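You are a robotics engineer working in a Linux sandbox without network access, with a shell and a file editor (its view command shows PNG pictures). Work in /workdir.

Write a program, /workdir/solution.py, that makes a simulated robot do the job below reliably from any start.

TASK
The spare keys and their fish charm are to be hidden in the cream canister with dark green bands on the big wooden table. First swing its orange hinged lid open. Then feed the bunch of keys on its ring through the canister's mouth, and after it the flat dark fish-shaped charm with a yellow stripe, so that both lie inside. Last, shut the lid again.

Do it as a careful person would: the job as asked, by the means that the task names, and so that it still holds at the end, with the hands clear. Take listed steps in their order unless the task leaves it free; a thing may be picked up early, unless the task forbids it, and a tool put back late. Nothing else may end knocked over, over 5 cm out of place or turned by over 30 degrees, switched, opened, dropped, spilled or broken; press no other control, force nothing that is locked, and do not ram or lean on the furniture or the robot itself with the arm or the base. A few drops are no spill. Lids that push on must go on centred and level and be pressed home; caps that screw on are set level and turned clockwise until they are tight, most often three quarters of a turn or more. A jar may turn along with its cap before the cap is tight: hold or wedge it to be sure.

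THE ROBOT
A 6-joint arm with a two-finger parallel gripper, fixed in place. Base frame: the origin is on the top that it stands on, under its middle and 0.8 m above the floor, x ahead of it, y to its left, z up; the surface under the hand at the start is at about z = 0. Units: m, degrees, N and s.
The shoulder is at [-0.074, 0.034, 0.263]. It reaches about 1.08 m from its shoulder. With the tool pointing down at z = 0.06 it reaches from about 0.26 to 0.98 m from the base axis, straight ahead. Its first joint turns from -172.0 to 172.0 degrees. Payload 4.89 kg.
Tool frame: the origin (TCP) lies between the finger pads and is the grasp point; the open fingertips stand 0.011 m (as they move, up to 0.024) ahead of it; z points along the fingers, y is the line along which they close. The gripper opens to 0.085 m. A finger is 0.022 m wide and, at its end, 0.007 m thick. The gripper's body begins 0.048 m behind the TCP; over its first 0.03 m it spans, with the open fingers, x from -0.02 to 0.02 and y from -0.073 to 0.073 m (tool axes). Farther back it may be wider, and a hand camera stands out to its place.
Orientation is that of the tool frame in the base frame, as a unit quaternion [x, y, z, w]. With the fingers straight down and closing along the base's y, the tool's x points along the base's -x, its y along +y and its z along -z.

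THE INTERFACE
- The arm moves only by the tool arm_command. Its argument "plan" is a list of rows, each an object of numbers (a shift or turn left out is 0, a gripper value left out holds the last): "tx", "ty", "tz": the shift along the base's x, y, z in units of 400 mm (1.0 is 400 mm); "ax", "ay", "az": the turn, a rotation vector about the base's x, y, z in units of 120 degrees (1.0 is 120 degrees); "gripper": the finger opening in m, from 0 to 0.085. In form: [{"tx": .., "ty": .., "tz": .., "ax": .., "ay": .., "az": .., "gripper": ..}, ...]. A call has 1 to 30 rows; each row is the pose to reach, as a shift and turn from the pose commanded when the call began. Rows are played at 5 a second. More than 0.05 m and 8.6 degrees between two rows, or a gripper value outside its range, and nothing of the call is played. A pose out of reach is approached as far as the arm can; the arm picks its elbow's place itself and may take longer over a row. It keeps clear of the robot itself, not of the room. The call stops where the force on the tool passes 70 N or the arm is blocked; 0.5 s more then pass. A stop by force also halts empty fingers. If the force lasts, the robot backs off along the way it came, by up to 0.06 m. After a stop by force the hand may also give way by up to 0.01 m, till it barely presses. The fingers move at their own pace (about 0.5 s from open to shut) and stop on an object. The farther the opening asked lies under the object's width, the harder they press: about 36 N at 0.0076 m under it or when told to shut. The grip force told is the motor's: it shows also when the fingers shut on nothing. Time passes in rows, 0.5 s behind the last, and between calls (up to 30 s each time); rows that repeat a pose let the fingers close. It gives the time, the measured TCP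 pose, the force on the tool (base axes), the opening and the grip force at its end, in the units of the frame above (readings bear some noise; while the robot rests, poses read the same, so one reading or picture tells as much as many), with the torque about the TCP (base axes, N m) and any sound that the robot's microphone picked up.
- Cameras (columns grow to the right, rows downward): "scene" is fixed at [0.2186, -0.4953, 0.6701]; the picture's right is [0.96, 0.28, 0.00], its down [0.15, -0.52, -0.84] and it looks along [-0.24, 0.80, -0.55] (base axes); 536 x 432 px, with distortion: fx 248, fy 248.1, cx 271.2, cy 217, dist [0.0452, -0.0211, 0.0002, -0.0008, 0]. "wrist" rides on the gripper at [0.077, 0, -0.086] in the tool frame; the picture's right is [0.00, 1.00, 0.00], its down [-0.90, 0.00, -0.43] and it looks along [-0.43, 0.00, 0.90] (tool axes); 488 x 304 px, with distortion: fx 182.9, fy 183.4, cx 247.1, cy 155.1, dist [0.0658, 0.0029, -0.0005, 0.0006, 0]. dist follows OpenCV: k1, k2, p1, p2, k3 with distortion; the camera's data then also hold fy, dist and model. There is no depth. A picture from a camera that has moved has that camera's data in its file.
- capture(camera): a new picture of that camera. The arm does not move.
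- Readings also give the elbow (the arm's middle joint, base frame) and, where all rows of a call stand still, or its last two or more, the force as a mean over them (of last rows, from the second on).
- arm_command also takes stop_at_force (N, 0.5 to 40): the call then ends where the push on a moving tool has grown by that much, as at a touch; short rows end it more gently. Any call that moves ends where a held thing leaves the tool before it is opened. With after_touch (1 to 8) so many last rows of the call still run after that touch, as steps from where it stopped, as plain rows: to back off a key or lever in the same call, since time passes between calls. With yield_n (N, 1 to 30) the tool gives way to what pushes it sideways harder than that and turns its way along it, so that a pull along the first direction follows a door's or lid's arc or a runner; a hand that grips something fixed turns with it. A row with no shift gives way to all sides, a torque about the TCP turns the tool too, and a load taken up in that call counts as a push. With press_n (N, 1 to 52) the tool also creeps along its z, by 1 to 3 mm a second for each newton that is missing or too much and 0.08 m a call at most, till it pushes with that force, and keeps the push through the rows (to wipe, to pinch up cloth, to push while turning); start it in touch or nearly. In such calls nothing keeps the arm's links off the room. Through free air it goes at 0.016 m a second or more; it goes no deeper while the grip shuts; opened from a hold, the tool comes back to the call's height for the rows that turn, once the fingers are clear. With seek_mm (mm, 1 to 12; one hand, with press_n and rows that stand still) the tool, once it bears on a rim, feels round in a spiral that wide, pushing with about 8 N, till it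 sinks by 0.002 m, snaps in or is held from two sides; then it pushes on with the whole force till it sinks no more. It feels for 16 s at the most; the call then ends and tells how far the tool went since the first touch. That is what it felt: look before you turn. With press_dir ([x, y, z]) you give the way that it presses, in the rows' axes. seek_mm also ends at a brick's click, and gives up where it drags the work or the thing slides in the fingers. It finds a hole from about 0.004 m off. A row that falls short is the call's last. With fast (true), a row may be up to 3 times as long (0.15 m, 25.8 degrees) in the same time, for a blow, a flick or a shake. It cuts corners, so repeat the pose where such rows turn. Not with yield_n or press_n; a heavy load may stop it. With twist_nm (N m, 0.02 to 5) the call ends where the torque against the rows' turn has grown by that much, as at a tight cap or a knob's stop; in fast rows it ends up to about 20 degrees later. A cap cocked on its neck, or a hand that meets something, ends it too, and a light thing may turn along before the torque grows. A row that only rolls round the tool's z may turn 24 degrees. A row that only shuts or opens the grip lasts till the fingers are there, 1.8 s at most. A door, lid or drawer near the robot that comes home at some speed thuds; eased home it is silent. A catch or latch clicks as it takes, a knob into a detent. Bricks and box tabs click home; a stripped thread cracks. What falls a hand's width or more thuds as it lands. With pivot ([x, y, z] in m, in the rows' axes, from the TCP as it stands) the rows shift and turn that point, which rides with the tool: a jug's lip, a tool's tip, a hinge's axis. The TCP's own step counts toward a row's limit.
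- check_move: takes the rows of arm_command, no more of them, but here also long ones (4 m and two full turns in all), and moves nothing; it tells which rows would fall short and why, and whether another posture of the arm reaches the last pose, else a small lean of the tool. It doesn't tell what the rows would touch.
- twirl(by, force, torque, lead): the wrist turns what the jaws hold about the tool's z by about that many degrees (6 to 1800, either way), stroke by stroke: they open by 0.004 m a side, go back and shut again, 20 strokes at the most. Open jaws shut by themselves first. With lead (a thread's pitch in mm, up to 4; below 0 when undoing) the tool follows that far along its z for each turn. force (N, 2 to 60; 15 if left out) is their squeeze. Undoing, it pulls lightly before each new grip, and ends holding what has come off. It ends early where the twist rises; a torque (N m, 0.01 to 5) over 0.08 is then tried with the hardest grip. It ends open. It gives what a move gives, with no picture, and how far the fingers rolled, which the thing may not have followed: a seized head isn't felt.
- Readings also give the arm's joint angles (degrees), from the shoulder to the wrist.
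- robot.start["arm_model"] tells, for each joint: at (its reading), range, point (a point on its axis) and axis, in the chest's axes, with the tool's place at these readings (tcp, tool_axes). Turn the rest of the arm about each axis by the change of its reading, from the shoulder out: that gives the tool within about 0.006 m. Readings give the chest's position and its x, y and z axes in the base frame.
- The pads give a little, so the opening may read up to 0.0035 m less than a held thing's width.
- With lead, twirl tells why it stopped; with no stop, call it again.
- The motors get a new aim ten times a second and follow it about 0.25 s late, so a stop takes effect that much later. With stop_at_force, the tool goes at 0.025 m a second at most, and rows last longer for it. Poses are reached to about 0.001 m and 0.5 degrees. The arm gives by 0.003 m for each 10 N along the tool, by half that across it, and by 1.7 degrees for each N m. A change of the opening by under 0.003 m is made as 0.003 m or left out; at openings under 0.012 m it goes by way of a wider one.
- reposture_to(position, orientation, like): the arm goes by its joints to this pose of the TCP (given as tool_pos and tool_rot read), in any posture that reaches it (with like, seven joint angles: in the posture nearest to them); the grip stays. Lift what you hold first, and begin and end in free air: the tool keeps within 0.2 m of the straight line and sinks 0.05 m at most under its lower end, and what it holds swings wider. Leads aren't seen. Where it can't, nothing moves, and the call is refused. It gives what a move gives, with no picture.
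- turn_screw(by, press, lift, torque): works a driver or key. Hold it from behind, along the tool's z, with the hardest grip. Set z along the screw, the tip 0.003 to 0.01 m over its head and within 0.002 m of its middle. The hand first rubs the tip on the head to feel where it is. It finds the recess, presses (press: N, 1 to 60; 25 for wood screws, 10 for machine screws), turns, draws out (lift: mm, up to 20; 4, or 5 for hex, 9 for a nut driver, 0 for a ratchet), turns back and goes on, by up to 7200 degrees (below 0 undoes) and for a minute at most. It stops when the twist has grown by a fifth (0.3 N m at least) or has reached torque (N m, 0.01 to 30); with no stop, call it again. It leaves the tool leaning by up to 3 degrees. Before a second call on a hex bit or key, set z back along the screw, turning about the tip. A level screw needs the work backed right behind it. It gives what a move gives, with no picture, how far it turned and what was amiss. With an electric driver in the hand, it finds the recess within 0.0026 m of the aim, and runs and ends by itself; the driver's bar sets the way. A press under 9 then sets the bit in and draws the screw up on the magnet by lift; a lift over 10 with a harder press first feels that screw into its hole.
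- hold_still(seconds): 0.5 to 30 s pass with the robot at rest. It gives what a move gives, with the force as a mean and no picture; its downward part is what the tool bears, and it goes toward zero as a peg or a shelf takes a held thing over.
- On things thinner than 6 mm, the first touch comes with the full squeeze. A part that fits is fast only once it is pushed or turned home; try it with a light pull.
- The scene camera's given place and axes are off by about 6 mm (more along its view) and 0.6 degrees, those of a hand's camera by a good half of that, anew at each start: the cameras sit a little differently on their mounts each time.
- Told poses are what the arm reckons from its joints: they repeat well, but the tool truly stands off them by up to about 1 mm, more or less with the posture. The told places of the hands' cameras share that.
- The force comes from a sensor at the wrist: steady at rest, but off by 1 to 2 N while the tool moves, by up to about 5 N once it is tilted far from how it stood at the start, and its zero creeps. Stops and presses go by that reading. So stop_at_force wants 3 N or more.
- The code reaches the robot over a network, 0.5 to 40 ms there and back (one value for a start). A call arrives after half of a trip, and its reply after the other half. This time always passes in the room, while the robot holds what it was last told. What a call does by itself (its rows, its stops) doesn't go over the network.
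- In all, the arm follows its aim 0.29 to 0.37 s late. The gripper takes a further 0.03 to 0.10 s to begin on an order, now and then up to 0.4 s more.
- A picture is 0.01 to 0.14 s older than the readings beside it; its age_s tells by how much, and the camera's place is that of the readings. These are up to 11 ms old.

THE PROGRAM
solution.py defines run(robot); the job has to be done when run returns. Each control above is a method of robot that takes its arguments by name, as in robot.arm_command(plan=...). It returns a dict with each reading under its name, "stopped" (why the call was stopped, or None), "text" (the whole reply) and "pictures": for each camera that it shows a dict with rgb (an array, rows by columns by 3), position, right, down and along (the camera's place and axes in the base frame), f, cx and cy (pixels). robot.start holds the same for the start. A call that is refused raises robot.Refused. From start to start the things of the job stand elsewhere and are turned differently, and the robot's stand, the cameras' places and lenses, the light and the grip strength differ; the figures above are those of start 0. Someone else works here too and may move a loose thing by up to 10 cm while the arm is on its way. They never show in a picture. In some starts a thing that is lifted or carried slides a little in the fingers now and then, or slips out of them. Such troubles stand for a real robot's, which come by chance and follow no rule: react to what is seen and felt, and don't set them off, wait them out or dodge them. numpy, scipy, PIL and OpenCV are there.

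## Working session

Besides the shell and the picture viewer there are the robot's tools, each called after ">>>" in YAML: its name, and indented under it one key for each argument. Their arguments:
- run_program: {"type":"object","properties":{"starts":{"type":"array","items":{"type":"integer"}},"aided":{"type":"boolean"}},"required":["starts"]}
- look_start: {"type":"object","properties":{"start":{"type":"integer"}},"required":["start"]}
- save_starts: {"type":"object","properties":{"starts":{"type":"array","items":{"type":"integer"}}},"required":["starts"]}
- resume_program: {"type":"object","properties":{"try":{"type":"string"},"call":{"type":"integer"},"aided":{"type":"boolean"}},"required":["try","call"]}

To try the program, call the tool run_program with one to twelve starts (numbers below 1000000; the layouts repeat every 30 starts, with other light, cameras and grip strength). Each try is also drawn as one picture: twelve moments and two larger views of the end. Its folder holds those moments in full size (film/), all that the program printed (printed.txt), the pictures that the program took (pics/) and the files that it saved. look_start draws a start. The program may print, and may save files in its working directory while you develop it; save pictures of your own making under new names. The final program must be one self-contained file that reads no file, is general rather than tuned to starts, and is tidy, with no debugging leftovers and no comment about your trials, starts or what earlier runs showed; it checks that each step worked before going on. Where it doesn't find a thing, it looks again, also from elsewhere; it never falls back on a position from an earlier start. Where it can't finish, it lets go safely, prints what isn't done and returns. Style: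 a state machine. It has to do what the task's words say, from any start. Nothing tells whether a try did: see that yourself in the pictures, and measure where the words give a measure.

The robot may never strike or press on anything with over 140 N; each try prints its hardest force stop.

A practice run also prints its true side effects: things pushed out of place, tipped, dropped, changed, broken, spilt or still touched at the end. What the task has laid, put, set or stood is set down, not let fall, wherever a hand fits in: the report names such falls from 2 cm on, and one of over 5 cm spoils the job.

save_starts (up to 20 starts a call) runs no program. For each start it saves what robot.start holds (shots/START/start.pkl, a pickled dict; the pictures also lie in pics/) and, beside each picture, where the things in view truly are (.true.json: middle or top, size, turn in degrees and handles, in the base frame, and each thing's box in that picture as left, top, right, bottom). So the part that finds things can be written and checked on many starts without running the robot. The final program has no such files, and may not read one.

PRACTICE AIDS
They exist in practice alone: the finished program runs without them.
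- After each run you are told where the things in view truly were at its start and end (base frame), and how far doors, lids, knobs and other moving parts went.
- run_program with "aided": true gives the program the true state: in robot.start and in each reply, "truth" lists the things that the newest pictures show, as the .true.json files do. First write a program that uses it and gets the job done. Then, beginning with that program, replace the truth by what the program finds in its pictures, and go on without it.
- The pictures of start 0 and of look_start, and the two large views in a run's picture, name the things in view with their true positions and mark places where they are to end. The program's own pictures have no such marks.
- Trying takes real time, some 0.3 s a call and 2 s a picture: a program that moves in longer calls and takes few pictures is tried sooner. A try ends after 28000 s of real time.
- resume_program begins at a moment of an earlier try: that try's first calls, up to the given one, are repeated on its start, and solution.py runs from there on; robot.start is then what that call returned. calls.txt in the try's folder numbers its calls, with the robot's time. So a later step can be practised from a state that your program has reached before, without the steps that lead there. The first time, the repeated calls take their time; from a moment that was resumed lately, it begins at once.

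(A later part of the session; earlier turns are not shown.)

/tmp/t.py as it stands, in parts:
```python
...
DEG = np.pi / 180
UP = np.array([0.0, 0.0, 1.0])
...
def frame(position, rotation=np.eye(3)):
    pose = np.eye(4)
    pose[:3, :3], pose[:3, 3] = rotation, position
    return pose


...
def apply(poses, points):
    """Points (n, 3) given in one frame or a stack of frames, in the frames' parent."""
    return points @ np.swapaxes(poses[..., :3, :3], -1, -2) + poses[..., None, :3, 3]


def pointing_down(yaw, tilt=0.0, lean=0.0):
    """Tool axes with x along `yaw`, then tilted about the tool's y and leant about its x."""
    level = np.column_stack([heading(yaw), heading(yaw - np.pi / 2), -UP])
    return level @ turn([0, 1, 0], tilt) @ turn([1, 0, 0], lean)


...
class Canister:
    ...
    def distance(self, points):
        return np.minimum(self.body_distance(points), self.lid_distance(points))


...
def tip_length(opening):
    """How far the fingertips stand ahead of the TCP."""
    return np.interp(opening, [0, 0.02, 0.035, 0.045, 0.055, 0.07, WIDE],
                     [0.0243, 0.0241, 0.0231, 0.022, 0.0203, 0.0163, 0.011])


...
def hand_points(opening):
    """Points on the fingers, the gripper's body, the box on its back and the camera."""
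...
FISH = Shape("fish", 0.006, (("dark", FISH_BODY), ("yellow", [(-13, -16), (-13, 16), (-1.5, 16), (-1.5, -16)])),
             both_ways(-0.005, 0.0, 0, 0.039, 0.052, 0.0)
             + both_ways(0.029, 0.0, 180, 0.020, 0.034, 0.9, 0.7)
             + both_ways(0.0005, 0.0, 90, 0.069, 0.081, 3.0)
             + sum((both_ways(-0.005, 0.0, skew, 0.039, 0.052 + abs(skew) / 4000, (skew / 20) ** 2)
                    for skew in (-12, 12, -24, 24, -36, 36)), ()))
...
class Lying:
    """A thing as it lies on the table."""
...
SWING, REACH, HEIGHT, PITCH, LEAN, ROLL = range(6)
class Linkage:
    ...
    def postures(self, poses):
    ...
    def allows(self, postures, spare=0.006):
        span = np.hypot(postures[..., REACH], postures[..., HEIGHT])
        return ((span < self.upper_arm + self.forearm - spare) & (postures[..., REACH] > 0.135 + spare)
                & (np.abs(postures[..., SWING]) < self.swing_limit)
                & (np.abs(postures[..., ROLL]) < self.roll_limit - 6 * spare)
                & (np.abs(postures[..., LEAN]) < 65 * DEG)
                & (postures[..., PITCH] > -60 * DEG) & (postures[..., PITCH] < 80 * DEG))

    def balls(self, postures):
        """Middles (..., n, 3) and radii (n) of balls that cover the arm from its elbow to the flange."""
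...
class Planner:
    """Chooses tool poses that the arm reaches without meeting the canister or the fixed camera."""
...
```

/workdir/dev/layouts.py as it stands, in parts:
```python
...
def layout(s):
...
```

```bash
cd /workdir; cat src/20_kin.py src/30_plan.py; cat dev/layouts.py dev/vis.py dev/mont.py
```

```text
# -------------------------------------------------------------------------- the arm's postures

SWING, REACH, HEIGHT, PITCH, LEAN, ROLL = range(6)


class Linkage:
    """Kinematics of the arm, elbow up.

    A posture is (first joint, reach and height of the wrist in the arm's plane, outward pitch and
    sideways lean of the tool, last joint). Straight lines between postures stay within reach.
    """

    def __init__(self, start):
        model = start["arm_model"]
        chest = np.array(start["chest position"])
        hub, shoulder, _, elbow, wrist, knee, _ = np.array(model["point"]) + chest
        side, tool_z = np.array(model["axis"][1]), np.array(model["tool_axes"][2])
        to_tcp = np.array(model["tcp"]) + chest - knee

        def in_plane(v):
            return np.linalg.norm(v - (v @ side) * side)

        self.hub = hub
        self.upper_arm, self.forearm = in_plane(elbow - shoulder), in_plane(wrist - elbow)
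        self.upper_side, self.fore_side, self.tool_side = [(p - hub) @ side for p in (shoulder, elbow, knee)]
        self.tool_length = to_tcp @ tool_z
        self.wrist_length = np.linalg.norm(to_tcp - self.tool_length * tool_z)
        self.swing_limit, self.roll_limit = [(model["range"][j][1] - 4) * DEG for j in (0, 6)]

    def _axes(self, postures):
        out, side = heading(postures[..., SWING]), heading(postures[..., SWING] + np.pi / 2)
        pitch, lean = postures[..., PITCH, None], postures[..., LEAN, None]
        link = out * np.cos(pitch) + UP * np.sin(pitch)
        tool_z = (out * np.sin(pitch) - UP * np.cos(pitch)) * np.cos(lean) + side * np.sin(lean)
        wrist = self.hub + postures[..., REACH, None] * out + postures[..., HEIGHT, None] * UP
        return out, side, link, tool_z, wrist

    def poses(self, postures):
        _, side, link, tool_z, wrist = self._axes(postures)
        roll = postures[..., ROLL, None]
        tool_x = -link * np.cos(roll) - np.cross(tool_z, link) * np.sin(roll)
        tcp = wrist + self.tool_side * side + self.wrist_length * link + self.tool_length * tool_z
        poses = np.zeros(postures.shape[:-1] + (4, 4))
        poses[..., :3, :] = np.stack([tool_x, np.cross(tool_z, tool_x), tool_z, tcp], -1)
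        poses[..., 3, 3] = 1
        return poses

    def postures(self, poses):
        tool_x, tool_z = poses[..., :3, 0], poses[..., :3, 2]
        neck = poses[..., :3, 3] - self.tool_length * tool_z - self.hub
        radius = np.maximum(np.hypot(neck[..., 0], neck[..., 1]), self.tool_side)
        swing = np.arctan2(neck[..., 1], neck[..., 0]) - np.arcsin(self.tool_side / radius)
        out, side = heading(swing), heading(swing + np.pi / 2)
        link = unit(np.cross(tool_z, side))
        wrist = neck - self.wrist_length * link
        return np.stack([swing, (wrist * out).sum(-1), wrist[..., 2],
                         np.arctan2(link[..., 2], (link * out).sum(-1)),
                         np.arcsin(np.clip((tool_z * side).sum(-1), -1, 1)),
                         np.arctan2((np.cross(tool_x, link) * tool_z).sum(-1), -(tool_x * link).sum(-1))], -1)

    def allows(self, postures, spare=0.006):
        span = np.hypot(postures[..., REACH], postures[..., HEIGHT])
        return ((span < self.upper_arm + self.forearm - spare) & (postures[..., REACH] > 0.135 + spare)
                & (np.abs(postures[..., SWING]) < self.swing_limit)
                & (np.abs(postures[..., ROLL]) < self.roll_limit - 6 * spare)
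                & (np.abs(postures[..., LEAN]) < 65 * DEG)
                & (postures[..., PITCH] > -60 * DEG) & (postures[..., PITCH] < 80 * DEG))

    def balls(self, postures):
        """Middles (..., n, 3) and radii (n) of balls that cover the arm from its elbow to the flange."""
        out, side, link, tool_z, wrist = self._axes(postures)
        span = np.hypot(postures[..., REACH], postures[..., HEIGHT])
        bend = (self.upper_arm ** 2 + span ** 2 - self.forearm ** 2) / (2 * self.upper_arm * span)
        rise = (np.arctan2(postures[..., HEIGHT], postures[..., REACH]) + np.arccos(np.clip(bend, -1, 1)))[..., None]
        elbow = self.hub + self.upper_arm * (out * np.cos(rise) + UP * np.sin(rise))
        knee = wrist + self.tool_side * side
        neck = knee + self.wrist_length * link
        rods = [(elbow + self.fore_side * side, elbow + self.upper_side * side, 4, 0.065),
                (elbow + self.fore_side * side, wrist + self.fore_side * side, 12, 0.045),
                (wrist - 0.015 * side, knee, 6, 0.044),
                (knee - 0.02 * link, neck, 5, 0.044),
                (neck - 0.02 * tool_z, neck + 0.06 * tool_z, 4, 0.042)]
        middles = np.concatenate([np.linspace(a, b, count, axis=-2) for a, b, count, _ in rods], -2)
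        return middles, np.concatenate([np.full(count, radius) for _, _, count, radius in rods])


# ------------------------------------------------------------------------------------ planning

CLUTTER_HEIGHT = 0.15       # the hand travels above whatever else stands near the job
MARGIN = 0.010              # room kept between the robot and the canister
HOVER = 0.05                # how far above a grasp the hand stops to look
PUSH_RADIUS = 0.088         # where the fingertips push the lid, from its hinge


@dataclass(frozen=True, eq=False)
class Grasp:
    grip: Grip
    pose: np.ndarray
    cost: float


class Planner:
    """Chooses tool poses that the arm reaches without meeting the canister or the fixed camera."""

    def __init__(self, start):
        self.linkage = Linkage(start)
        self.scene_camera = np.array(start["pictures"]["scene"]["position"])

    def room(self, postures, can, opening, held=None, lid_angles=None, free_tips=0.0):
        """Least distance to an obstacle in each posture; the front `free_tips` may touch the lid."""
        poses = self.linkage.poses(postures)
        middles, radii = self.linkage.balls(postures)
        room = (np.linalg.norm(middles - self.scene_camera, axis=-1) - radii - 0.05).min(-1)
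        if can is None:
            return room
        local = hand_points(round(opening, 3))
        local = local if held is None else np.concatenate([local, held])
        points = apply(poses, local)
        angles = None if lid_angles is None else lid_angles[:, None]
        behind_tips = local[:, 2] <= tip_length(opening) - free_tips if free_tips else slice(None)
        return np.minimum.reduce([
            room, can.body_distance(points).min(-1), can.lid_distance(points[:, behind_tips], angles).min(-1),
            (np.minimum(can.body_distance(middles), can.lid_distance(middles, angles)) - radii).min(-1)])

    def room_along(self, poses, can, opening, **options):
        """Least room on the way through these poses; negative if the arm cannot follow it."""
        postures = self.linkage.postures(poses)
        if not self.linkage.allows(postures).all() or np.abs(np.diff(postures[:, ROLL])).max(initial=0) > np.pi:
            return -1.0
        return self.room(postures, can, opening, **options).min()

    def lowest(self, postures, held=None):
        local = hand_points(WIDE)[::5]
        local = np.concatenate([local, tip_corners(0.0)] + ([] if held is None else [held]))
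        return apply(self.linkage.poses(postures), local)[..., 2].min(-1)

    def raised(self, posture, floor, held):
        """The posture straight above this one with the hand over `floor`, pitched out if need be."""
        pose = self.linkage.poses(posture)
        for pitch in np.arange(0, 50, 4) * DEG:
            axes = turn(heading(posture[SWING] - np.pi / 2), pitch) @ pose[:3, :3]
            lifted = self.linkage.postures(frame(pose[:3, 3], axes))
            lifted[ROLL] = posture[ROLL]
            lifted[HEIGHT] += max(0.0, floor - self.lowest(lifted, held))
            if self.linkage.allows(lifted, spare=0.002):
                return lifted
        return None

    def between(self, stops, step):
        """Postures along the straight legs through these stops, close enough for one row each."""
        path = [stops[0]]
        for a, b in zip(stops[:-1], stops[1:]):
            tcp = self.linkage.poses(np.linspace(a, b, 25))[:, :3, 3]
            length = 24 * np.linalg.norm(np.diff(tcp, axis=0), axis=1).max()
            change = np.abs(b - a)
            spin = np.hypot(change[SWING], change[PITCH]) + change[LEAN] + change[ROLL]
            count = int(np.ceil(max(length / step, spin / min(8 * DEG, step / 0.17))))
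            path.extend(np.linspace(a, b, count + 1)[1:])

    def route(self, start, goal, can, opening, held=None, step=0.04):
        """Poses from `start` to `goal`: up over the clutter and the canister, across and down."""
        first, last = self.linkage.postures(start), self.linkage.postures(goal)
        if not self.linkage.allows(last, spare=0.002):
            return None
        ends = self.room(np.array([first, last]), can, opening, held).min()

        def ways():
            if np.linalg.norm(goal[:2, 3] - start[:2, 3]) < 0.04 and np.abs(last - first)[PITCH:].max() < 30 * DEG:
                yield [first, last]
            for floor in np.arange(CLUTTER_HEIGHT, 0.32, 0.03):
                yield [first, self.raised(first, floor, held), self.raised(last, floor, held), last]
            dice = np.random.default_rng(0)
            for _ in range(150):
                floor = dice.uniform(0.2, 0.3)
                leave, arrive = [end + dice.normal(size=6) * [0.06, 0.03, 0, 0.15, 0.15, 0] * dice.integers(2)
                                 for end in (first, last)]
                yield [first, leave + 0.02 * np.eye(6)[HEIGHT], self.raised(leave, floor, held),
                       self.raised(arrive, floor, held), arrive + 0.02 * np.eye(6)[HEIGHT], last]

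        for need in (min(2 * MARGIN, ends - 0.002), min(MARGIN / 2, ends - 0.002)):
            for stops in itertools.islice(ways(), None if need <= MARGIN / 2 else 8):
                if any(stop is None for stop in stops):
                    continue
                samples = self.between(stops, 0.012)
                if (self.linkage.allows(samples, spare=0.0).all()
                        and self.lowest(samples, held).min() > self.lowest(samples[[0, -1]], held).min() - 0.01
                        and all(self.room(samples[k::4], can, opening, held).min(initial=1) > need for k in range(4))):
                    return self.linkage.poses(self.between(stops, step))
        return None

    def grasps(self, thing, can):
        """Ways to pinch a lying thing with the fingertips on the table, best first."""
        found = []
        pad = np.array(list(itertools.product(np.linspace(-1, 1, 12) * FINGER_HALF_WIDTH, [0],
                                              np.linspace(-0.012, 0, 7))))
        for grip, tilt in itertools.product(thing.shape.grips, np.arange(-40, 56, 5)):
            axes = pointing_down(thing.yaw + grip.yaw, tilt * DEG)
            touching = (pad + [0, 0, tip_length(grip.width)]) @ axes.T
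            bottom = touching[:, 2].min()
            touching = touching[touching[:, 2] < bottom + 0.005]
            tcp = apply(thing.pose, np.array([[grip.x, grip.y, 0]]))[0] - touching.mean(0)
            pose = frame([tcp[0], tcp[1], -bottom], axes)
            room = self.room_along(line(shifted(pose, HOVER * UP), shifted(pose, -0.002 * UP), 0.018), can, grip.opening)
            if room > MARGIN / 2:
                posture = self.linkage.postures(pose)
                tight = max(0.0, 1 - room / (2.5 * MARGIN))
                stretched = not self.linkage.allows(posture, spare=0.02)
                found.append(Grasp(grip, pose, grip.cost + (tilt / 25) ** 2 + 5 * tight ** 2 + 0.5 * stretched
                                   + 0.05 * abs(posture[ROLL])))
        return sorted(found, key=lambda grasp: grasp.cost)

    def view(self, spot, height, can, now, points=None, roll=None, held=None):
        """A tool pose that puts the camera about `height` over `spot`, with `points` in its sight."""
        roll = self.linkage.postures(now)[ROLL] if roll is None else roll
        inward = unit((self.linkage.hub - spot) * [1, 1, 0])
        poses, costs = [], []
        for back, lower in itertools.product((0, 0.05, 0.1, 0.17, 0.25), (0, 0.04)):
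            eye = spot + (height - lower) * UP + back * inward
            aim = turn(np.cross(inward, UP), -np.arctan2(back, height - lower))
            for yaw, tilt in itertools.product(np.arange(0, 360, 15), (0, 7, 14, 21)):
                axes = aim @ pointing_down(yaw * DEG, tilt * DEG)
                poses.append(frame(eye - axes @ CAMERA_AT, axes))
                costs.append(12 * back + 15 * lower + abs(tilt - 11) / 25)
        poses = np.array(poses)
        postures = self.linkage.postures(poses)
        costs = np.array(costs) + 0.4 * np.abs(postures[:, ROLL] - roll)
        points = spot[None] if points is None else points
        costs += 12 * (1 - np.array([in_sight(pose, points, can) for pose in poses]))
        for k in np.argsort(costs):
            if (self.linkage.allows(postures[k]) and self.lowest(postures[k], held) > min(height - 0.13, CLUTTER_HEIGHT)
                    and self.room(postures[k][None], can, WIDE, held)[0] > 1.5 * MARGIN):
                return poses[k]
        raise Setback("no place to look from")

    def lookout(self, bearing):
        """A high pose near the robot's own base, looking outward along `bearing`."""
        return frame(self.linkage.hub * [1, 1, 0] + 0.44 * heading(bearing) + 0.39 * UP,
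                     pointing_down(bearing + np.pi, -27 * DEG))

    def lid_lift(self, can, end):
        """The poses that pinch the lid's tab and swing it to `end`: (way in, swing, way out)."""
        best = None
        for pitch, lean, flipped in itertools.product((30, 20, 40, 10, 0, 50), (0, 8, -8, 16, -16, 24, -24), (0, 1)):
            axes = pointing_down(np.pi * (1 - flipped), (1 - 2 * flipped) * pitch * DEG, lean * DEG)
            depth = 0.007 * np.cos(2 * min(pitch, 45) * DEG) + 0.01 * abs(np.sin(lean * DEG))
            corner = np.array([HINGE_BACK + LID_RADIUS + 0.0025, 0, LID_THICKNESS / 2 - depth])
            hold = frame(corner - axes @ [(1 - 2 * flipped) * FINGER_HALF_WIDTH, 0, tip_length(TAB_WIDTH)], axes)
            clear = shifted(hold, -0.045 * axes[:, 2])
            angles = np.linspace(can.angle, end, 21)
            swing = np.array([can.lid_frame(angle) @ hold for angle in angles])
            before, after = can.lid_frame() @ clear, can.lid_frame(end) @ clear
            room = self.room_along(np.concatenate([[before], swing, [after]]), can, 0.04, free_tips=0.04,
                                   lid_angles=np.r_[can.angle, angles, end])
            slant = np.arccos(-swing[[0, -1], 2, 2]).max()
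            cost = (slant / (35 * DEG)) ** 2 + (lean / 10) ** 2 + 0.7 * flipped
            if room > 0.001 and (best is None or cost < best[0]):
                best = cost, before, swing, after
        if best is None:
            raise Setback("the lid's tab is out of reach")
        return best[1:]

    def lid_push(self, can, end):
        """Poses that take the shut fingertips along the lid's arc and so push it to `end`."""
        side = np.sign(can.angle - end)
        angles = np.linspace(can.angle + side * (24 if side < 0 else 17) * DEG, end, 30)
        lids = [can.lid_frame(angle) for angle in angles]
        lid_angles = np.minimum(angles, can.angle) if side > 0 else np.maximum(angles, can.angle)
        across = np.cross(UP, unit((can.foot - self.linkage.hub) * [1, 1, 0]))
        best = None
        for skew, outward, trail in itertools.product((0, 180, 15, 165, -15, -165), (0, 8, 16, 24, 32), (0, 12)):
            axes = (turn(across, -outward * DEG) @ turn(lids[0][:3, 1], -side * trail * DEG)
                    @ pointing_down(can.yaw + skew * DEG))
            corners = tip_corners(0.0) @ axes.T
            middle = corners.mean(0)
            poses = []
            for lid in lids:
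                gap = ((middle - corners) @ (side * lid[:3, 2])).max()
                touch = [PUSH_RADIUS, 0, LID_THICKNESS + gap if side > 0 else -gap]
                poses.append(frame(apply(lid, np.array([touch]))[0] - middle, axes))
            path = np.array([shifted(poses[0], 0.05 * UP)] + poses)
            room = self.room_along(path, can, 0.0, free_tips=0.055, lid_angles=np.r_[can.angle, lid_angles])
            cost = (outward / 16) ** 2 + abs(np.sin(skew * DEG)) + 0.2 * (trail == 0) + 0.3 * (skew > 90)
            if room > 0.002 and (best is None or cost < best[0]):
                best = cost, path
        if best is None:
            raise Setback("the lid is out of reach")
        return best[1]

    def feeding(self, can, held, opening, like=None):
        """(over the mouth, as deep as the hand fits) with the held points centred on the mouth."""
        across = np.cross(UP, unit((can.foot - self.linkage.hub) * [1, 1, 0]))
        choices = [like[:3, :3]] if like is not None else [
            turn(across, -outward * DEG) @ pointing_down(can.yaw + skew * DEG, tilt * DEG)
            for skew, tilt, outward in itertools.product(range(-100, 101, 20), (-20, -10, 0, 10, 20), (0, 10))]
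        best = None
        for axes in choices:
            points = held @ axes.T
            middle, radius = cv2.minEnclosingCircle(points[:, :2].astype(np.float32) * 1000)
            over = frame([can.x - middle[0] / 1000, can.y - middle[1] / 1000,
                          RIM_HEIGHT + 0.025 - points[:, 2].min()], axes)
            depths = np.arange(0, 0.09, 0.004)
            postures = self.linkage.postures(np.array([shifted(over, -depth * UP) for depth in depths]))
            if radius / 1000 > MOUTH_RADIUS - 0.003 or not self.linkage.allows(postures).all():
                continue
            room = self.room(postures, can, opening)
            fits = int(np.argmin(np.r_[room > 0.0045, False]))
            if fits < 7:
                continue
            cost = (-60 * depths[fits - 1] + 0.15 * radius + 2 * max(0.0, 1 - room[0] / 0.025)
                    + np.arccos(-axes[2, 2]) + 0.1 * abs(postures[0, ROLL]))
            if best is None or cost < best[0]:
                best = cost, over, shifted(over, -depths[fits - 1] * UP)
        return None if best is None else best[1:]


def in_sight(pose, points, can):
    """The share of the points that the hand's camera sees, clear of the fingers and the canister."""
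    eye = apply(pose, CAMERA_AT[None])[0]
    x, y, z = ((points - eye) @ pose[:3, :3]).T
    depth, down = -0.43 * x + 0.903 * z, -0.903 * x - 0.43 * z
    seen = (np.abs(y) < 1.1 * depth) & (down > -0.72 * depth) & (down < 0.11 * depth)
    if can is not None and points[:, 2].max() < RIM_HEIGHT / 2:
        rays = np.linspace(points, eye, 30)
        seen &= can.distance(rays[2:]).min(0) > 0.006
    return seen.mean()


import pickle, json, numpy as np
def layout(s):
    d=pickle.load(open(f'/workdir/shots/{s}/start.pkl','rb')); T={}
    for c in ('scene','wrist'):
        for t in json.load(open(f'/workdir/shots/{s}/pics/000_{c}.true.json'))['things']: T[t['name']]=t
    if 'fish magnet' not in T: T['fish magnet']={'centre':[0.05,0.993,0.003],'yaw':-90}
    l=T['tea canister lid']; ax=np.array(l['axis']); u=np.array([-ax[1],ax[0]])
    if 'tea canister' in T: c=T['tea canister']['centre']; yaw=np.radians(T['tea canister']['yaw']-90)
    else: c=l['centre']; yaw=np.arctan2(u[1],u[0])
    k=T['bunch of keys']; f=T['fish magnet']
    return d,(c[0],c[1],yaw),(*k['centre'][:2],np.radians(k['yaw'])),(*f['centre'][:2],np.radians(f['yaw']))
import numpy as np, cv2, json
def load(path):
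    d=json.load(open(path.replace('.png','.json')))
    d={k:(np.array(v) if isinstance(v,list) else v) for k,v in d.items()}
    d['rgb']=cv2.imread(path)[:,:,::-1].copy(); return d
def project(pic,P):
    P=np.asarray(P,float)-pic['position']
    x=P@pic['right']; y=P@pic['down']; z=P@pic['along']
    z=np.where(z>1e-3,z,np.nan); x=x/z; y=y/z
    k1,k2,p1,p2,k3=pic['dist']; r2=x*x+y*y; g=1+k1*r2+k2*r2*r2+k3*r2**3
    u=x*g+2*p1*x*y+p2*(r2+2*x*x); v=y*g+p1*(r2+2*y*y)+2*p2*x*y
    return np.stack([pic['cx']+pic['f']*u,pic['cy']+pic['fy']*v],-1)
def ortho(pic,c,half,res,yaw=0.0):
    """image x = along yaw, image y = -left"""
    n=int(round(half/res)); g=(np.arange(-n,n+1))*res
    ex=np.array([np.cos(yaw),np.sin(yaw),0]); ey=np.array([-np.sin(yaw),np.cos(yaw),0])
    P=np.asarray(c)+g[None,:,None]*ex-g[:,None,None]*ey
    uv=np.nan_to_num(project(pic,P),nan=-99).astype(np.float32)
    return cv2.remap(pic['rgb'],uv[...,0],uv[...,1],cv2.INTER_CUBIC)
def grid(im,res,step=0.01):
    im=im[:,:,::-1].copy(); n=im.shape[0]//2; o=im.copy()
    for i in range(-20,21):
        q=int(round(n+i*step/res))
        cv2.line(o,(q,0),(q,2*n),(255,255,0) if i else (0,0,255),1); cv2.line(o,(0,q),(2*n,q),(255,255,0) if i else (0,0,255),1)
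    return cv2.addWeighted(im,0.75,o,0.25,0)
import sys, cv2, numpy as np
def mont(files,out,n=3,scale=1.0,crop=None):
    ims=[]
    for f in files:
        im=cv2.imread(f) if isinstance(f,str) else f
        if crop: im=im[crop[1]:crop[3],crop[0]:crop[2]]
        im=cv2.resize(im,None,fx=scale,fy=scale,interpolation=cv2.INTER_CUBIC)
        if isinstance(f,str): cv2.putText(im,f.split('/')[-1][:9],(3,14),0,0.5,(0,255,0),1)
        ims.append(im)
    H=max(i.shape[0] for i in ims); W=max(i.shape[1] for i in ims)
    ims=[cv2.copyMakeBorder(i,0,H-i.shape[0],0,W-i.shape[1],0) for i in ims]
    while len(ims)%n: ims.append(np.zeros_like(ims[0]))
    cv2.imwrite(out,np.vstack([np.hstack(ims[i:i+n]) for i in range(0,len(ims),n)]))
if __name__=='__main__':
    mont(sys.argv[4:],sys.argv[1],int(sys.argv[2]),float(sys.argv[3]))
```

```bash
cd /workdir; python3 dev/mont.py /tmp/m.png 3 1.0 shots/0/pics/000_scene.png shots/16/pics/000_scene.png shots/27/pics/000_scene.png shots/0/pics/000_wrist.png shots/16/pics/000_wrist.png shots/27/pics/000_wrist.png; cat > /tmp/l.py <<'E'
import sys; sys.path.insert(0,'/workdir/dev')
from layouts import layout
import numpy as np
for s in range(30):
    d,c,k,f=layout(s)
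    hub=np.array([0.06,0])
    def pol(p): 
        v=np.array(p[:2])-hub; return np.hypot(*v), np.degrees(np.arctan2(v[1],v[0]))
    r,a=pol(c); rk,ak=pol(k); rf,af=pol(f)
    w=lambda x:(x+180)%360-180
    print(s,'can r%.2f az%4.0f tab%5.0f'%(r,a,w(np.degrees(c[2])-a)),'| keys r%.2f az%4.0f yaw%5.0f d%.2f'%(rk,ak,w(np.degrees(k[2])-ak),np.hypot(k[0]-c[0],k[1]-c[1])),'| fish r%.2f az%4.0f yaw%5.0f d%.2f'%(rf,af,w(np.degrees(f[2])-af),np.hypot(f[0]-c[0],f[1]-c[1])), d['tool_pos'], np.round(d['pictures']['scene']['position'],2))
E
python3 /tmp/l.py
```

```text
0 can r0.61 az  53 tab   13 | keys r0.47 az  42 yaw   25 d0.17 | fish r0.85 az  44 yaw -179 d0.26 [0.0566, 0.5327, 0.4439] [ 0.22 -0.5   0.67]
1 can r0.67 az -52 tab  -95 | keys r0.49 az -65 yaw   61 d0.22 | fish r0.86 az -51 yaw -174 d0.19 [0.3023, -0.4716, 0.4459] [ 0.22 -0.65  0.67]
2 can r0.76 az  46 tab   72 | keys r0.64 az  51 yaw  -33 d0.14 | fish r0.90 az  45 yaw -180 d0.14 [0.4534, 0.3294, 0.4741] [ 0.4  -0.64  0.67]
3 can r0.77 az  47 tab -151 | keys r0.46 az  64 yaw  -41 d0.35 | fish r0.90 az  48 yaw  177 d0.13 [0.4746, 0.2983, 0.4632] [0.4  0.5  0.83]
4 can r0.77 az  85 tab -119 | keys r0.57 az  87 yaw -121 d0.21 | fish r0.89 az  91 yaw  179 d0.14 [-0.0969, 0.4721, 0.39] [0.4  0.65 0.83]
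5 can r0.73 az  93 tab  161 | keys r0.53 az  87 yaw   82 d0.21 | fish r0.94 az  94 yaw  176 d0.21 [0.3754, 0.3972, 0.4353] [0.05 0.65 0.83]
6 can r0.62 az  51 tab -101 | keys r0.66 az  35 yaw  -81 d0.18 | fish r0.80 az  44 yaw -179 d0.20 [0.0201, 0.56, 0.4276] [ 0.22 -0.5   0.67]
7 can r0.55 az  90 tab -100 | keys r0.75 az  87 yaw  166 d0.21 | fish r0.90 az  94 yaw  176 d0.35 [0.3565, 0.4277, 0.4045] [0.05 0.5  0.83]
8 can r0.74 az  53 tab  178 | keys r0.46 az  50 yaw  150 d0.28 | fish r0.95 az  45 yaw -180 d0.24 [0.0852, 0.5013, 0.4089] [0.4  0.5  0.83]
9 can r0.61 az -42 tab -155 | keys r0.56 az -63 yaw  -62 d0.22 | fish r0.76 az -52 yaw -173 d0.19 [0.5538, -0.1418, 0.4021] [ 0.4  -0.5   0.67]
10 can r0.79 az  52 tab   92 | keys r0.57 az  38 yaw  148 d0.27 | fish r0.75 az  44 yaw -179 d0.10 [0.087, 0.5696, 0.4405] [ 0.4  -0.49  0.67]
11 can r0.64 az  56 tab -124 | keys r0.71 az  44 yaw  176 d0.15 | fish r0.80 az  44 yaw -179 d0.21 [0.4203, 0.1098, 0.4267] [ 0.22 -0.5   0.83]
12 can r0.63 az  51 tab   97 | keys r0.69 az  39 yaw   81 d0.15 | fish r0.80 az  44 yaw -179 d0.19 [0.1347, 0.5378, 0.3859] [ 0.4  -0.64  0.83]
13 can r0.57 az  49 tab -105 | keys r0.46 az  44 yaw  104 d0.12 | fish r0.75 az  48 yaw  177 d0.18 [0.5599, -0.0158, 0.4433] [ 0.22 -0.65  0.83]
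14 can r0.65 az  48 tab -129 | keys r0.39 az  47 yaw   89 d0.26 | fish r0.90 az  45 yaw -180 d0.26 [0.1544, 0.4358, 0.4686] [ 0.22 -0.65  0.67]
15 can r0.69 az  86 tab  -65 | keys r0.40 az  94 yaw -101 d0.29 | fish r0.84 az  91 yaw  179 d0.17 [-0.2538, 0.4633, 0.4162] [0.4  0.65 0.67]
16 can r0.88 az  86 tab -113 | keys r0.68 az  86 yaw  -12 d0.20 | fish r0.99 az  91 yaw  179 d0.13 [0.0723, 0.4862, 0.3766] [ 0.05 -0.49  0.67]
17 can r0.72 az  88 tab   17 | keys r0.49 az  85 yaw   78 d0.23 | fish r0.89 az  91 yaw  179 d0.18 [-0.0217, 0.5221, 0.4415] [0.4  0.5  0.83]
18 can r0.76 az  40 tab  -18 | keys r0.64 az  55 yaw -100 d0.22 | fish r0.90 az  45 yaw -180 d0.16 [0.3278, 0.4492, 0.4469] [0.4  0.65 0.83]
19 can r0.60 az  52 tab -163 | keys r0.44 az  41 yaw  -77 d0.19 | fish r0.85 az  44 yaw -179 d0.27 [0.0929, 0.6137, 0.3856] [0.4  0.5  0.83]
20 can r0.61 az   9 tab   92 | keys r0.29 az   9 yaw  157 d0.32 | fish r0.78 az   0 yaw -180 d0.21 [0.4766, 0.0439, 0.3802] [ 0.22 -0.5   0.67]
21 can r0.72 az  88 tab   75 | keys r0.44 az  91 yaw  178 d0.27 | fish r0.85 az  94 yaw  176 d0.15 [0.4332, 0.403, 0.4493] [0.22 0.65 0.83]
22 can r0.70 az  54 tab  173 | keys r0.78 az  37 yaw  172 d0.22 | fish r0.85 az  44 yaw -179 d0.20 [0.5621, 0.1599, 0.3767] [ 0.22 -0.5   0.67]
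23 can r0.56 az   2 tab  -94 | keys r0.35 az -23 yaw   97 d0.28 | fish r0.73 az  -4 yaw -176 d0.19 [0.4087, -0.2856, 0.4136] [ 0.05 -0.5   0.67]
24 can r0.78 az  95 tab  170 | keys r0.49 az  85 yaw -131 d0.30 | fish r0.89 az  91 yaw  179 d0.13 [-0.1835, 0.4368, 0.4624] [0.22 0.65 0.67]
25 can r0.63 az  55 tab   -1 | keys r0.38 az  64 yaw   43 d0.26 | fish r0.85 az  48 yaw  177 d0.24 [0.008, 0.4725, 0.4575] [ 0.22 -0.64  0.67]
26 can r0.71 az  92 tab  -12 | keys r0.44 az  92 yaw -146 d0.27 | fish r0.85 az  94 yaw  176 d0.14 [-0.3832, 0.4093, 0.4049] [0.05 0.65 0.83]
27 can r0.87 az  86 tab   68 | keys r0.73 az  91 yaw   26 d0.15 | fish r0.99 az  91 yaw  179 d0.14 [0.1888, 0.4421, 0.384] [ 0.22 -0.65  0.67]
28 can r0.64 az  48 tab   82 | keys r0.41 az  51 yaw  -72 d0.23 | fish r0.75 az  48 yaw  177 d0.11 [0.5025, 0.1888, 0.4603] [0.22 0.65 0.83]
29 can r0.49 az  44 tab  156 | keys r0.38 az  72 yaw  -24 d0.23 | fish r0.80 az  48 yaw  177 d0.32 [0.4288, 0.3, 0.3872] [0.22 0.5  0.83]
```

View /tmp/m.png

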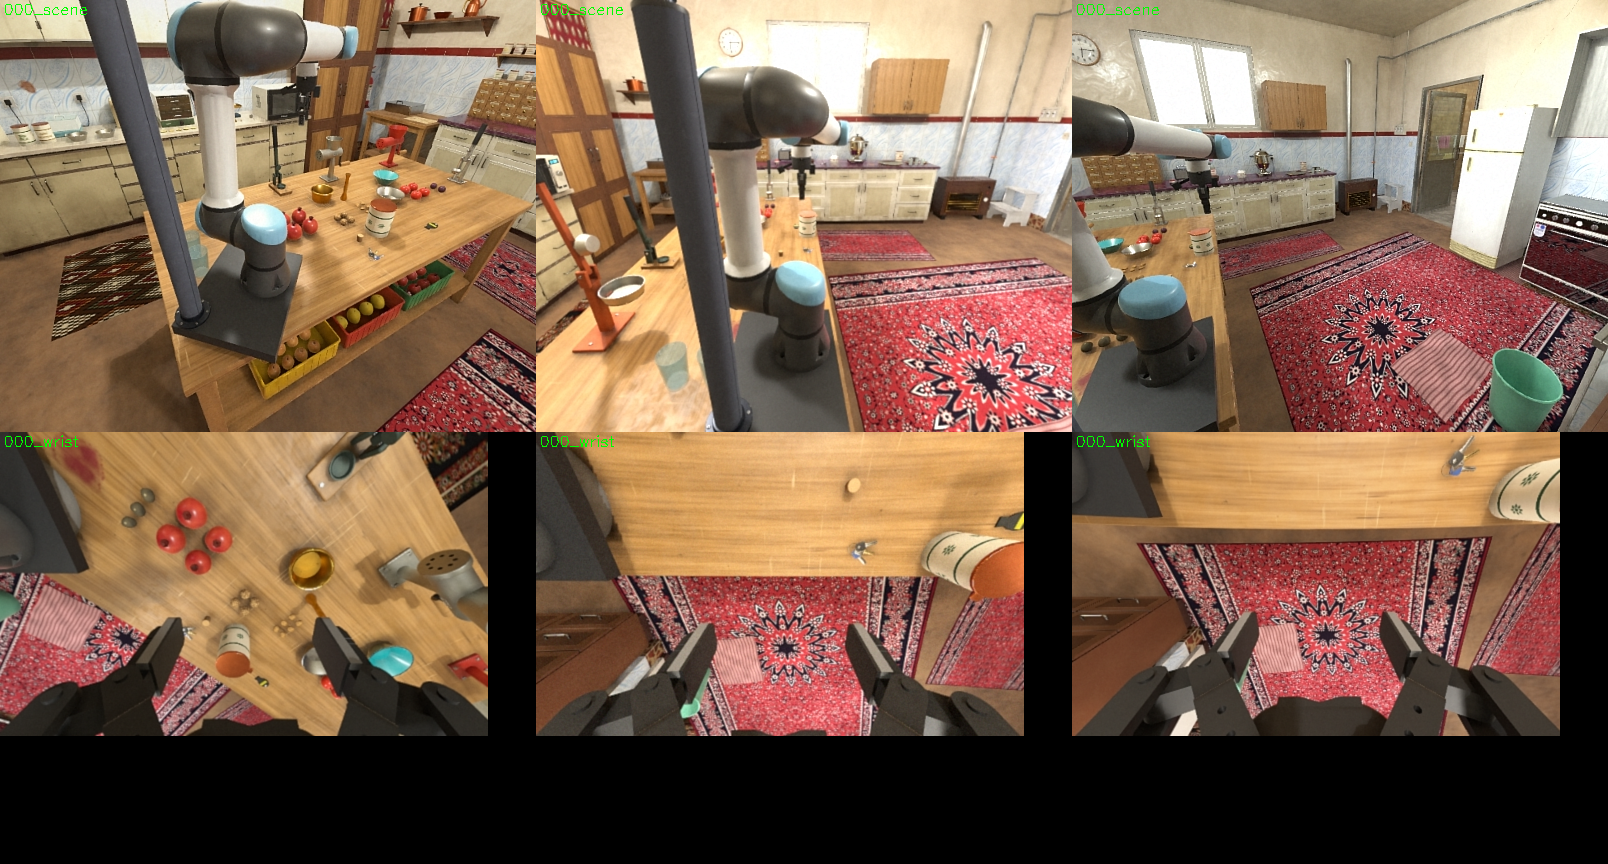

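```bash
cd /workdir; cat src/00_head.py src/10_models.py src/15_things.py src/20_kin.py src/30_plan.py > /tmp/t.py; cat > /tmp/a.py <<'E'
import sys; sys.path[:0]=['/workdir/dev','/tmp']
from layouts import layout
from t import *
np.set_printoptions(precision=4,suppress=True,linewidth=170)
for s in (16,27):
    d,c,k,f=layout(s)
    P=Planner(d); L=P.linkage
    print(L.hub,L.upper_arm,L.forearm,L.upper_side,L.fore_side,L.tool_side,L.wrist_length,L.tool_length)
    can=Canister(*c); th=Lying(FISH,*f)
    print(c,f)
    for g in FISH.grips[:6]:
        for tilt in range(-30,40,10):
            axes=pointing_down(th.yaw+g.yaw,tilt*DEG)
            tip=apply(th.pose,np.array([[g.x,g.y,0]]))[0]*[1,1,0]
            pose=frame(tip-axes[:,2]*tip_length(g.width)+0.003*UP,axes)
            q=L.postures(pose)
            span=np.hypot(q[REACH],q[HEIGHT])
            mid,rad=L.balls(q)
            pts=apply(pose,hand_points(g.opening))
            db=can.distance(mid)-rad
            print(s,'grip %.3f %4.0f'%(g.x,g.yaw/DEG),'tilt',tilt,'pitch %.0f roll %.0f'%(q[PITCH]/DEG,q[ROLL]/DEG),'spare %.4f'%(L.upper_arm+L.forearm-span),'hand %.4f'%can.distance(pts).min(),'arm %.4f (%d)'%(db.min(),db.argmin()))
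E
python3 /tmp/a.py
```

```text
[ 0.06   -0.0001  0.263 ] 0.4249998587387593 0.3920108288536672 0.13802922999999997 0.007002089999999997 0.13401669 0.10004242750397543 0.2420493
(0.117, 0.879, np.float64(-0.47123889803846897)) (0.05, 0.993, np.float64(-1.5707963267948966))
16 grip -0.005    0 tilt -30 pitch 30 roll -7 spare 0.0443 hand -0.0014 arm 0.0047 (30)
16 grip -0.005    0 tilt -20 pitch 20 roll -7 spare 0.0122 hand 0.0000 arm 0.0243 (30)
16 grip -0.005    0 tilt -10 pitch 10 roll -7 spare -0.0273 hand -0.0014 arm 0.0455 (30)
16 grip -0.005    0 tilt 0 pitch 0 roll -7 spare -0.0721 hand 0.0013 arm 0.0686 (30)
16 grip -0.005    0 tilt 10 pitch -10 roll -7 spare -0.1201 hand 0.0113 arm 0.0931 (30)
16 grip -0.005    0 tilt 20 pitch -20 roll -6 spare -0.1696 hand 0.0253 arm 0.1004 (12)
16 grip -0.005    0 tilt 30 pitch -30 roll -5 spare -0.2189 hand 0.0449 arm 0.0970 (12)
16 grip -0.005  180 tilt -30 pitch -30 roll 175 spare -0.2189 hand 0.0655 arm 0.0970 (12)
16 grip -0.005  180 tilt -20 pitch -20 roll 174 spare -0.1696 hand 0.0610 arm 0.1004 (12)
16 grip -0.005  180 tilt -10 pitch -10 roll 173 spare -0.1201 hand 0.0437 arm 0.0931 (30)
16 grip -0.005  180 tilt 0 pitch 0 roll 173 spare -0.0721 hand 0.0263 arm 0.0686 (30)
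16 grip -0.005  180 tilt 10 pitch 10 roll 173 spare -0.0273 hand 0.0090 arm 0.0455 (30)
16 grip -0.005  180 tilt 20 pitch 20 roll 173 spare 0.0122 hand -0.0012 arm 0.0243 (30)
16 grip -0.005  180 tilt 30 pitch 30 roll 173 spare 0.0443 hand -0.0014 arm 0.0047 (30)
16 grip 0.029  180 tilt -30 pitch -30 roll 174 spare -0.1854 hand 0.0373 arm 0.0981 (12)
16 grip 0.029  180 tilt -20 pitch -20 roll 174 spare -0.1358 hand 0.0322 arm 0.0901 (30)
16 grip 0.029  180 tilt -10 pitch -10 roll 173 spare -0.0861 hand 0.0167 arm 0.0688 (30)
16 grip 0.029  180 tilt 0 pitch 0 roll 173 spare -0.0378 hand 0.0033 arm 0.0498 (30)
16 grip 0.029  180 tilt 10 pitch 10 roll 172 spare 0.0073 hand -0.0016 arm 0.0339 (30)
16 grip 0.029  180 tilt 20 pitch 20 roll 172 spare 0.0471 hand -0.0023 arm 0.0201 (30)
16 grip 0.029  180 tilt 30 pitch 30 roll 173 spare 0.0794 hand -0.0027 arm 0.0060 (30)
16 grip 0.029  360 tilt -30 pitch 30 roll -7 spare 0.0794 hand -0.0027 arm 0.0060 (30)
16 grip 0.029  360 tilt -20 pitch 20 roll -8 spare 0.0471 hand -0.0023 arm 0.0201 (30)
16 grip 0.029  360 tilt -10 pitch 10 roll -8 spare 0.0073 hand -0.0015 arm 0.0339 (30)
16 grip 0.029  360 tilt 0 pitch 0 roll -7 spare -0.0378 hand -0.0011 arm 0.0498 (30)
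16 grip 0.029  360 tilt 10 pitch -10 roll -7 spare -0.0861 hand -0.0013 arm 0.0688 (30)
16 grip 0.029  360 tilt 20 pitch -20 roll -6 spare -0.1358 hand 0.0043 arm 0.0901 (30)
16 grip 0.029  360 tilt 30 pitch -30 roll -6 spare -0.1854 hand 0.0197 arm 0.0981 (12)
16 grip 0.001   90 tilt -30 pitch -8 roll -107 spare -0.0750 hand -0.0015 arm 0.0346 (30)
16 grip 0.001   90 tilt -20 pitch -4 roll -103 spare -0.0699 hand -0.0012 arm 0.0393 (30)
16 grip 0.001   90 tilt -10 pitch -2 roll -100 spare -0.0671 hand 0.0019 arm 0.0487 (30)
16 grip 0.001   90 tilt 0 pitch 0 roll -97 spare -0.0665 hand 0.0114 arm 0.0611 (30)
16 grip 0.001   90 tilt 10 pitch 1 roll -95 spare -0.0680 hand 0.0205 arm 0.0743 (15)
16 grip 0.001   90 tilt 20 pitch 1 roll -92 spare -0.0716 hand 0.0304 arm 0.0627 (15)
16 grip 0.001   90 tilt 30 pitch -0 roll -90 spare -0.0770 hand 0.0378 arm 0.0463 (16)
16 grip 0.001  270 tilt -30 pitch -0 roll 90 spare -0.0770 hand 0.0378 arm 0.0463 (16)
16 grip 0.001  270 tilt -20 pitch 1 roll 88 spare -0.0716 hand 0.0304 arm 0.0627 (15)
16 grip 0.001  270 tilt -10 pitch 1 roll 85 spare -0.0680 hand 0.0205 arm 0.0743 (15)
16 grip 0.001  270 tilt 0 pitch 0 roll 83 spare -0.0665 hand 0.0114 arm 0.0611 (30)
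16 grip 0.001  270 tilt 10 pitch -2 roll 80 spare -0.0671 hand 0.0019 arm 0.0487 (30)
16 grip 0.001  270 tilt 20 pitch -4 roll 77 spare -0.0699 hand -0.0012 arm 0.0393 (30)
16 grip 0.001  270 tilt 30 pitch -8 roll 73 spare -0.0750 hand -0.0015 arm 0.0346 (30)
[0.0601 0.0001 0.2629] 0.42504120494755365 0.39209639093418575 0.13798665 0.007009740000000001 0.13399812 0.09996712398605215 0.24207075
(0.114, 0.873, np.float64(-3.595378259108319)) (0.05, 0.993, np.float64(-1.5707963267948966))
27 grip -0.005    0 tilt -30 pitch 30 roll -7 spare 0.0446 hand -0.0015 arm 0.0014 (30)
27 grip -0.005    0 tilt -20 pitch 20 roll -7 spare 0.0125 hand -0.0014 arm 0.0200 (30)
27 grip -0.005    0 tilt -10 pitch 10 roll -7 spare -0.0271 hand -0.0027 arm 0.0442 (30)
27 grip -0.005    0 tilt 0 pitch 0 roll -7 spare -0.0718 hand -0.0025 arm 0.0714 (30)
27 grip -0.005    0 tilt 10 pitch -10 roll -7 spare -0.1199 hand 0.0087 arm 0.0969 (30)
27 grip -0.005    0 tilt 20 pitch -20 roll -6 spare -0.1693 hand 0.0277 arm 0.1003 (12)
27 grip -0.005    0 tilt 30 pitch -30 roll -5 spare -0.2187 hand 0.0486 arm 0.0969 (12)
27 grip -0.005  180 tilt -30 pitch -30 roll 175 spare -0.2187 hand 0.0705 arm 0.0969 (12)
27 grip -0.005  180 tilt -20 pitch -20 roll 174 spare -0.1693 hand 0.0652 arm 0.1003 (12)
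27 grip -0.005  180 tilt -10 pitch -10 roll 173 spare -0.1199 hand 0.0475 arm 0.0969 (30)
27 grip -0.005  180 tilt 0 pitch 0 roll 173 spare -0.0718 hand 0.0295 arm 0.0714 (30)
27 grip -0.005  180 tilt 10 pitch 10 roll 173 spare -0.0271 hand 0.0070 arm 0.0442 (30)
27 grip -0.005  180 tilt 20 pitch 20 roll 173 spare 0.0125 hand -0.0010 arm 0.0200 (30)
27 grip -0.005  180 tilt 30 pitch 30 roll 173 spare 0.0446 hand -0.0014 arm 0.0014 (30)
27 grip 0.029  180 tilt -30 pitch -30 roll 174 spare -0.1852 hand 0.0412 arm 0.0981 (12)
27 grip 0.029  180 tilt -20 pitch -20 roll 174 spare -0.1356 hand 0.0355 arm 0.0940 (30)
27 grip 0.029  180 tilt -10 pitch -10 roll 173 spare -0.0858 hand 0.0184 arm 0.0718 (30)
27 grip 0.029  180 tilt 0 pitch 0 roll 173 spare -0.0375 hand 0.0009 arm 0.0488 (30)
27 grip 0.029  180 tilt 10 pitch 10 roll 172 spare 0.0076 hand -0.0025 arm 0.0302 (30)
27 grip 0.029  180 tilt 20 pitch 20 roll 172 spare 0.0474 hand -0.0022 arm 0.0178 (30)
27 grip 0.029  180 tilt 30 pitch 30 roll 173 spare 0.0797 hand -0.0027 arm 0.0046 (30)
27 grip 0.029  360 tilt -30 pitch 30 roll -7 spare 0.0797 hand -0.0027 arm 0.0046 (30)
27 grip 0.029  360 tilt -20 pitch 20 roll -8 spare 0.0474 hand -0.0019 arm 0.0178 (30)
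27 grip 0.029  360 tilt -10 pitch 10 roll -8 spare 0.0076 hand -0.0025 arm 0.0302 (30)
27 grip 0.029  360 tilt 0 pitch 0 roll -7 spare -0.0375 hand -0.0013 arm 0.0488 (30)
27 grip 0.029  360 tilt 10 pitch -10 roll -7 spare -0.0858 hand -0.0017 arm 0.0718 (30)
27 grip 0.029  360 tilt 20 pitch -20 roll -6 spare -0.1356 hand -0.0013 arm 0.0940 (30)
27 grip 0.029  360 tilt 30 pitch -30 roll -6 spare -0.1852 hand 0.0198 arm 0.0981 (12)
27 grip 0.001   90 tilt -30 pitch -8 roll -107 spare -0.0747 hand -0.0013 arm 0.0404 (30)
27 grip 0.001   90 tilt -20 pitch -4 roll -103 spare -0.0697 hand -0.0009 arm 0.0441 (30)
27 grip 0.001   90 tilt -10 pitch -2 roll -100 spare -0.0669 hand 0.0049 arm 0.0525 (30)
27 grip 0.001   90 tilt 0 pitch 0 roll -97 spare -0.0663 hand 0.0133 arm 0.0633 (30)
27 grip 0.001   90 tilt 10 pitch 1 roll -95 spare -0.0678 hand 0.0208 arm 0.0705 (30)
27 grip 0.001   90 tilt 20 pitch 1 roll -92 spare -0.0713 hand 0.0310 arm 0.0627 (15)
27 grip 0.001   90 tilt 30 pitch -0 roll -90 spare -0.0768 hand 0.0381 arm 0.0454 (15)
27 grip 0.001  270 tilt -30 pitch -0 roll 90 spare -0.0768 hand 0.0381 arm 0.0454 (15)
27 grip 0.001  270 tilt -20 pitch 1 roll 88 spare -0.0713 hand 0.0310 arm 0.0627 (15)
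27 grip 0.001  270 tilt -10 pitch 1 roll 85 spare -0.0678 hand 0.0208 arm 0.0705 (30)
27 grip 0.001  270 tilt 0 pitch 0 roll 83 spare -0.0663 hand 0.0133 arm 0.0633 (30)
27 grip 0.001  270 tilt 10 pitch -2 roll 80 spare -0.0669 hand 0.0049 arm 0.0525 (30)
27 grip 0.001  270 tilt 20 pitch -4 roll 77 spare -0.0697 hand -0.0009 arm 0.0441 (30)
27 grip 0.001  270 tilt 30 pitch -8 roll 73 spare -0.0747 hand -0.0013 arm 0.0404 (30)
```

```bash
cd /workdir; cat > /tmp/a.py <<'E'
import sys; sys.path[:0]=['/workdir/dev','/tmp']
from layouts import layout
from t import *
np.set_printoptions(precision=3,suppress=True,linewidth=170)
for s in (16,27):
    d,c,k,f=layout(s)
    P=Planner(d); L=P.linkage
    can=Canister(*c); th=Lying(FISH,*f)
    res=[]
    for gx,w,op in ((-0.005,0.039,0.052),(0.029,0.02,0.032)):
      for skew in range(-60,61,10):
       for flip in (0,180):
        best=None
        for tilt in range(-50,51,2):
          for lean in (-4,0,4):
            axes=pointing_down(th.yaw+(skew+flip)*DEG,tilt*DEG,lean*DEG)
            tip=apply(th.pose,np.array([[gx,0,0]]))[0]*[1,1,0]
            pose=frame(tip-axes[:,2]*tip_length(w)+0.003*UP,axes)
            q=L.postures(pose)
            if not L.allows(q,0.004): continue
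            mid,rad=L.balls(q)
            hp=hand_points(op)
            dh=can.distance(apply(pose,hp))
            db=(can.distance(mid)-rad).min()
            r=min(dh.min(),db)
            if best is None or r>best[0]: best=(r,tilt,lean,hp[dh.argmin()],dh.min(),db,q[ROLL]/DEG)
        if best and best[0]>0.002: print(s,gx,'skew',skew,'flip',flip,'room %.4f tilt %d lean %d'%best[:3],best[3],'hand %.3f arm %.3f roll %.0f'%best[4:])
E
python3 /tmp/a.py
```

```text
16 -0.005 skew -50 flip 0 room 0.0137 tilt -50 lean 0 [-0.02  -0.071 -0.039] hand 0.014 arm 0.018 roll 40
16 -0.005 skew -50 flip 180 room 0.0137 tilt 50 lean 0 [ 0.02   0.071 -0.039] hand 0.014 arm 0.018 roll -140
16 -0.005 skew -40 flip 0 room 0.0111 tilt -32 lean 4 [ 0.013 -0.071 -0.039] hand 0.011 arm 0.011 roll 35
16 -0.005 skew -40 flip 180 room 0.0111 tilt 32 lean -4 [-0.013  0.071 -0.039] hand 0.011 arm 0.011 roll -145
16 -0.005 skew -30 flip 0 room 0.0038 tilt -26 lean 4 [ 0.02  -0.071 -0.062] hand 0.004 arm 0.025 roll 25
16 -0.005 skew -30 flip 180 room 0.0038 tilt 26 lean -4 [-0.02   0.071 -0.062] hand 0.004 arm 0.025 roll -155
16 -0.005 skew -20 flip 0 room 0.0022 tilt -22 lean 4 [ 0.02  -0.068 -0.085] hand 0.002 arm 0.034 roll 14
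16 -0.005 skew -20 flip 180 room 0.0022 tilt 22 lean -4 [-0.02   0.068 -0.085] hand 0.002 arm 0.034 roll -166
16 -0.005 skew -10 flip 0 room 0.0028 tilt -20 lean 4 [ 0.02  -0.065 -0.1  ] hand 0.003 arm 0.038 roll 4
16 -0.005 skew 0 flip 0 room 0.0073 tilt -20 lean 4 [ 0.092 -0.017 -0.08 ] hand 0.007 arm 0.030 roll -6
16 0.029 skew -60 flip 0 room 0.0221 tilt -50 lean 4 [-0.02  -0.062 -0.037] hand 0.022 arm 0.032 roll 56
16 0.029 skew -60 flip 180 room 0.0221 tilt 50 lean -4 [ 0.02   0.062 -0.037] hand 0.022 arm 0.032 roll -124
16 0.029 skew -50 flip 0 room 0.0107 tilt -50 lean 4 [-0.02  -0.062 -0.037] hand 0.011 arm 0.041 roll 43
16 0.029 skew -50 flip 180 room 0.0107 tilt 50 lean -4 [ 0.02   0.062 -0.037] hand 0.011 arm 0.041 roll -137
27 -0.005 skew -50 flip 0 room 0.0112 tilt -50 lean -4 [-0.02  -0.071 -0.047] hand 0.011 arm 0.015 roll 37
27 -0.005 skew -50 flip 180 room 0.0112 tilt 50 lean 4 [ 0.02   0.071 -0.047] hand 0.011 arm 0.015 roll -143
27 -0.005 skew -40 flip 0 room 0.0127 tilt -50 lean 4 [ 0.007 -0.071 -0.039] hand 0.013 arm 0.014 roll 31
27 -0.005 skew -40 flip 180 room 0.0127 tilt 50 lean -4 [-0.007  0.071 -0.039] hand 0.013 arm 0.014 roll -149
27 -0.005 skew -30 flip 0 room 0.0061 tilt -26 lean 4 [ 0.02  -0.071 -0.062] hand 0.006 arm 0.023 roll 25
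27 -0.005 skew -30 flip 180 room 0.0061 tilt 26 lean -4 [-0.02   0.071 -0.062] hand 0.006 arm 0.023 roll -155
27 -0.005 skew -20 flip 0 room 0.0050 tilt -22 lean 4 [ 0.02  -0.065 -0.1  ] hand 0.005 arm 0.032 roll 14
27 -0.005 skew -20 flip 180 room 0.0050 tilt 22 lean -4 [-0.02   0.065 -0.1  ] hand 0.005 arm 0.032 roll -166
27 -0.005 skew -10 flip 0 room 0.0072 tilt -20 lean 4 [ 0.02  -0.065 -0.1  ] hand 0.007 arm 0.030 roll 4
27 -0.005 skew 0 flip 0 room 0.0029 tilt -20 lean 4 [ 0.05  -0.017 -0.128] hand 0.003 arm 0.024 roll -6
27 0.029 skew -60 flip 0 room 0.0209 tilt -50 lean 4 [-0.02  -0.062 -0.037] hand 0.021 arm 0.026 roll 56
27 0.029 skew -60 flip 180 room 0.0209 tilt 50 lean -4 [ 0.02   0.062 -0.037] hand 0.021 arm 0.026 roll -124
27 0.029 skew -50 flip 0 room 0.0099 tilt -50 lean 4 [-0.02  -0.062 -0.037] hand 0.010 arm 0.034 roll 43
27 0.029 skew -50 flip 180 room 0.0099 tilt 50 lean -4 [ 0.02   0.062 -0.037] hand 0.010 arm 0.034 roll -137
```

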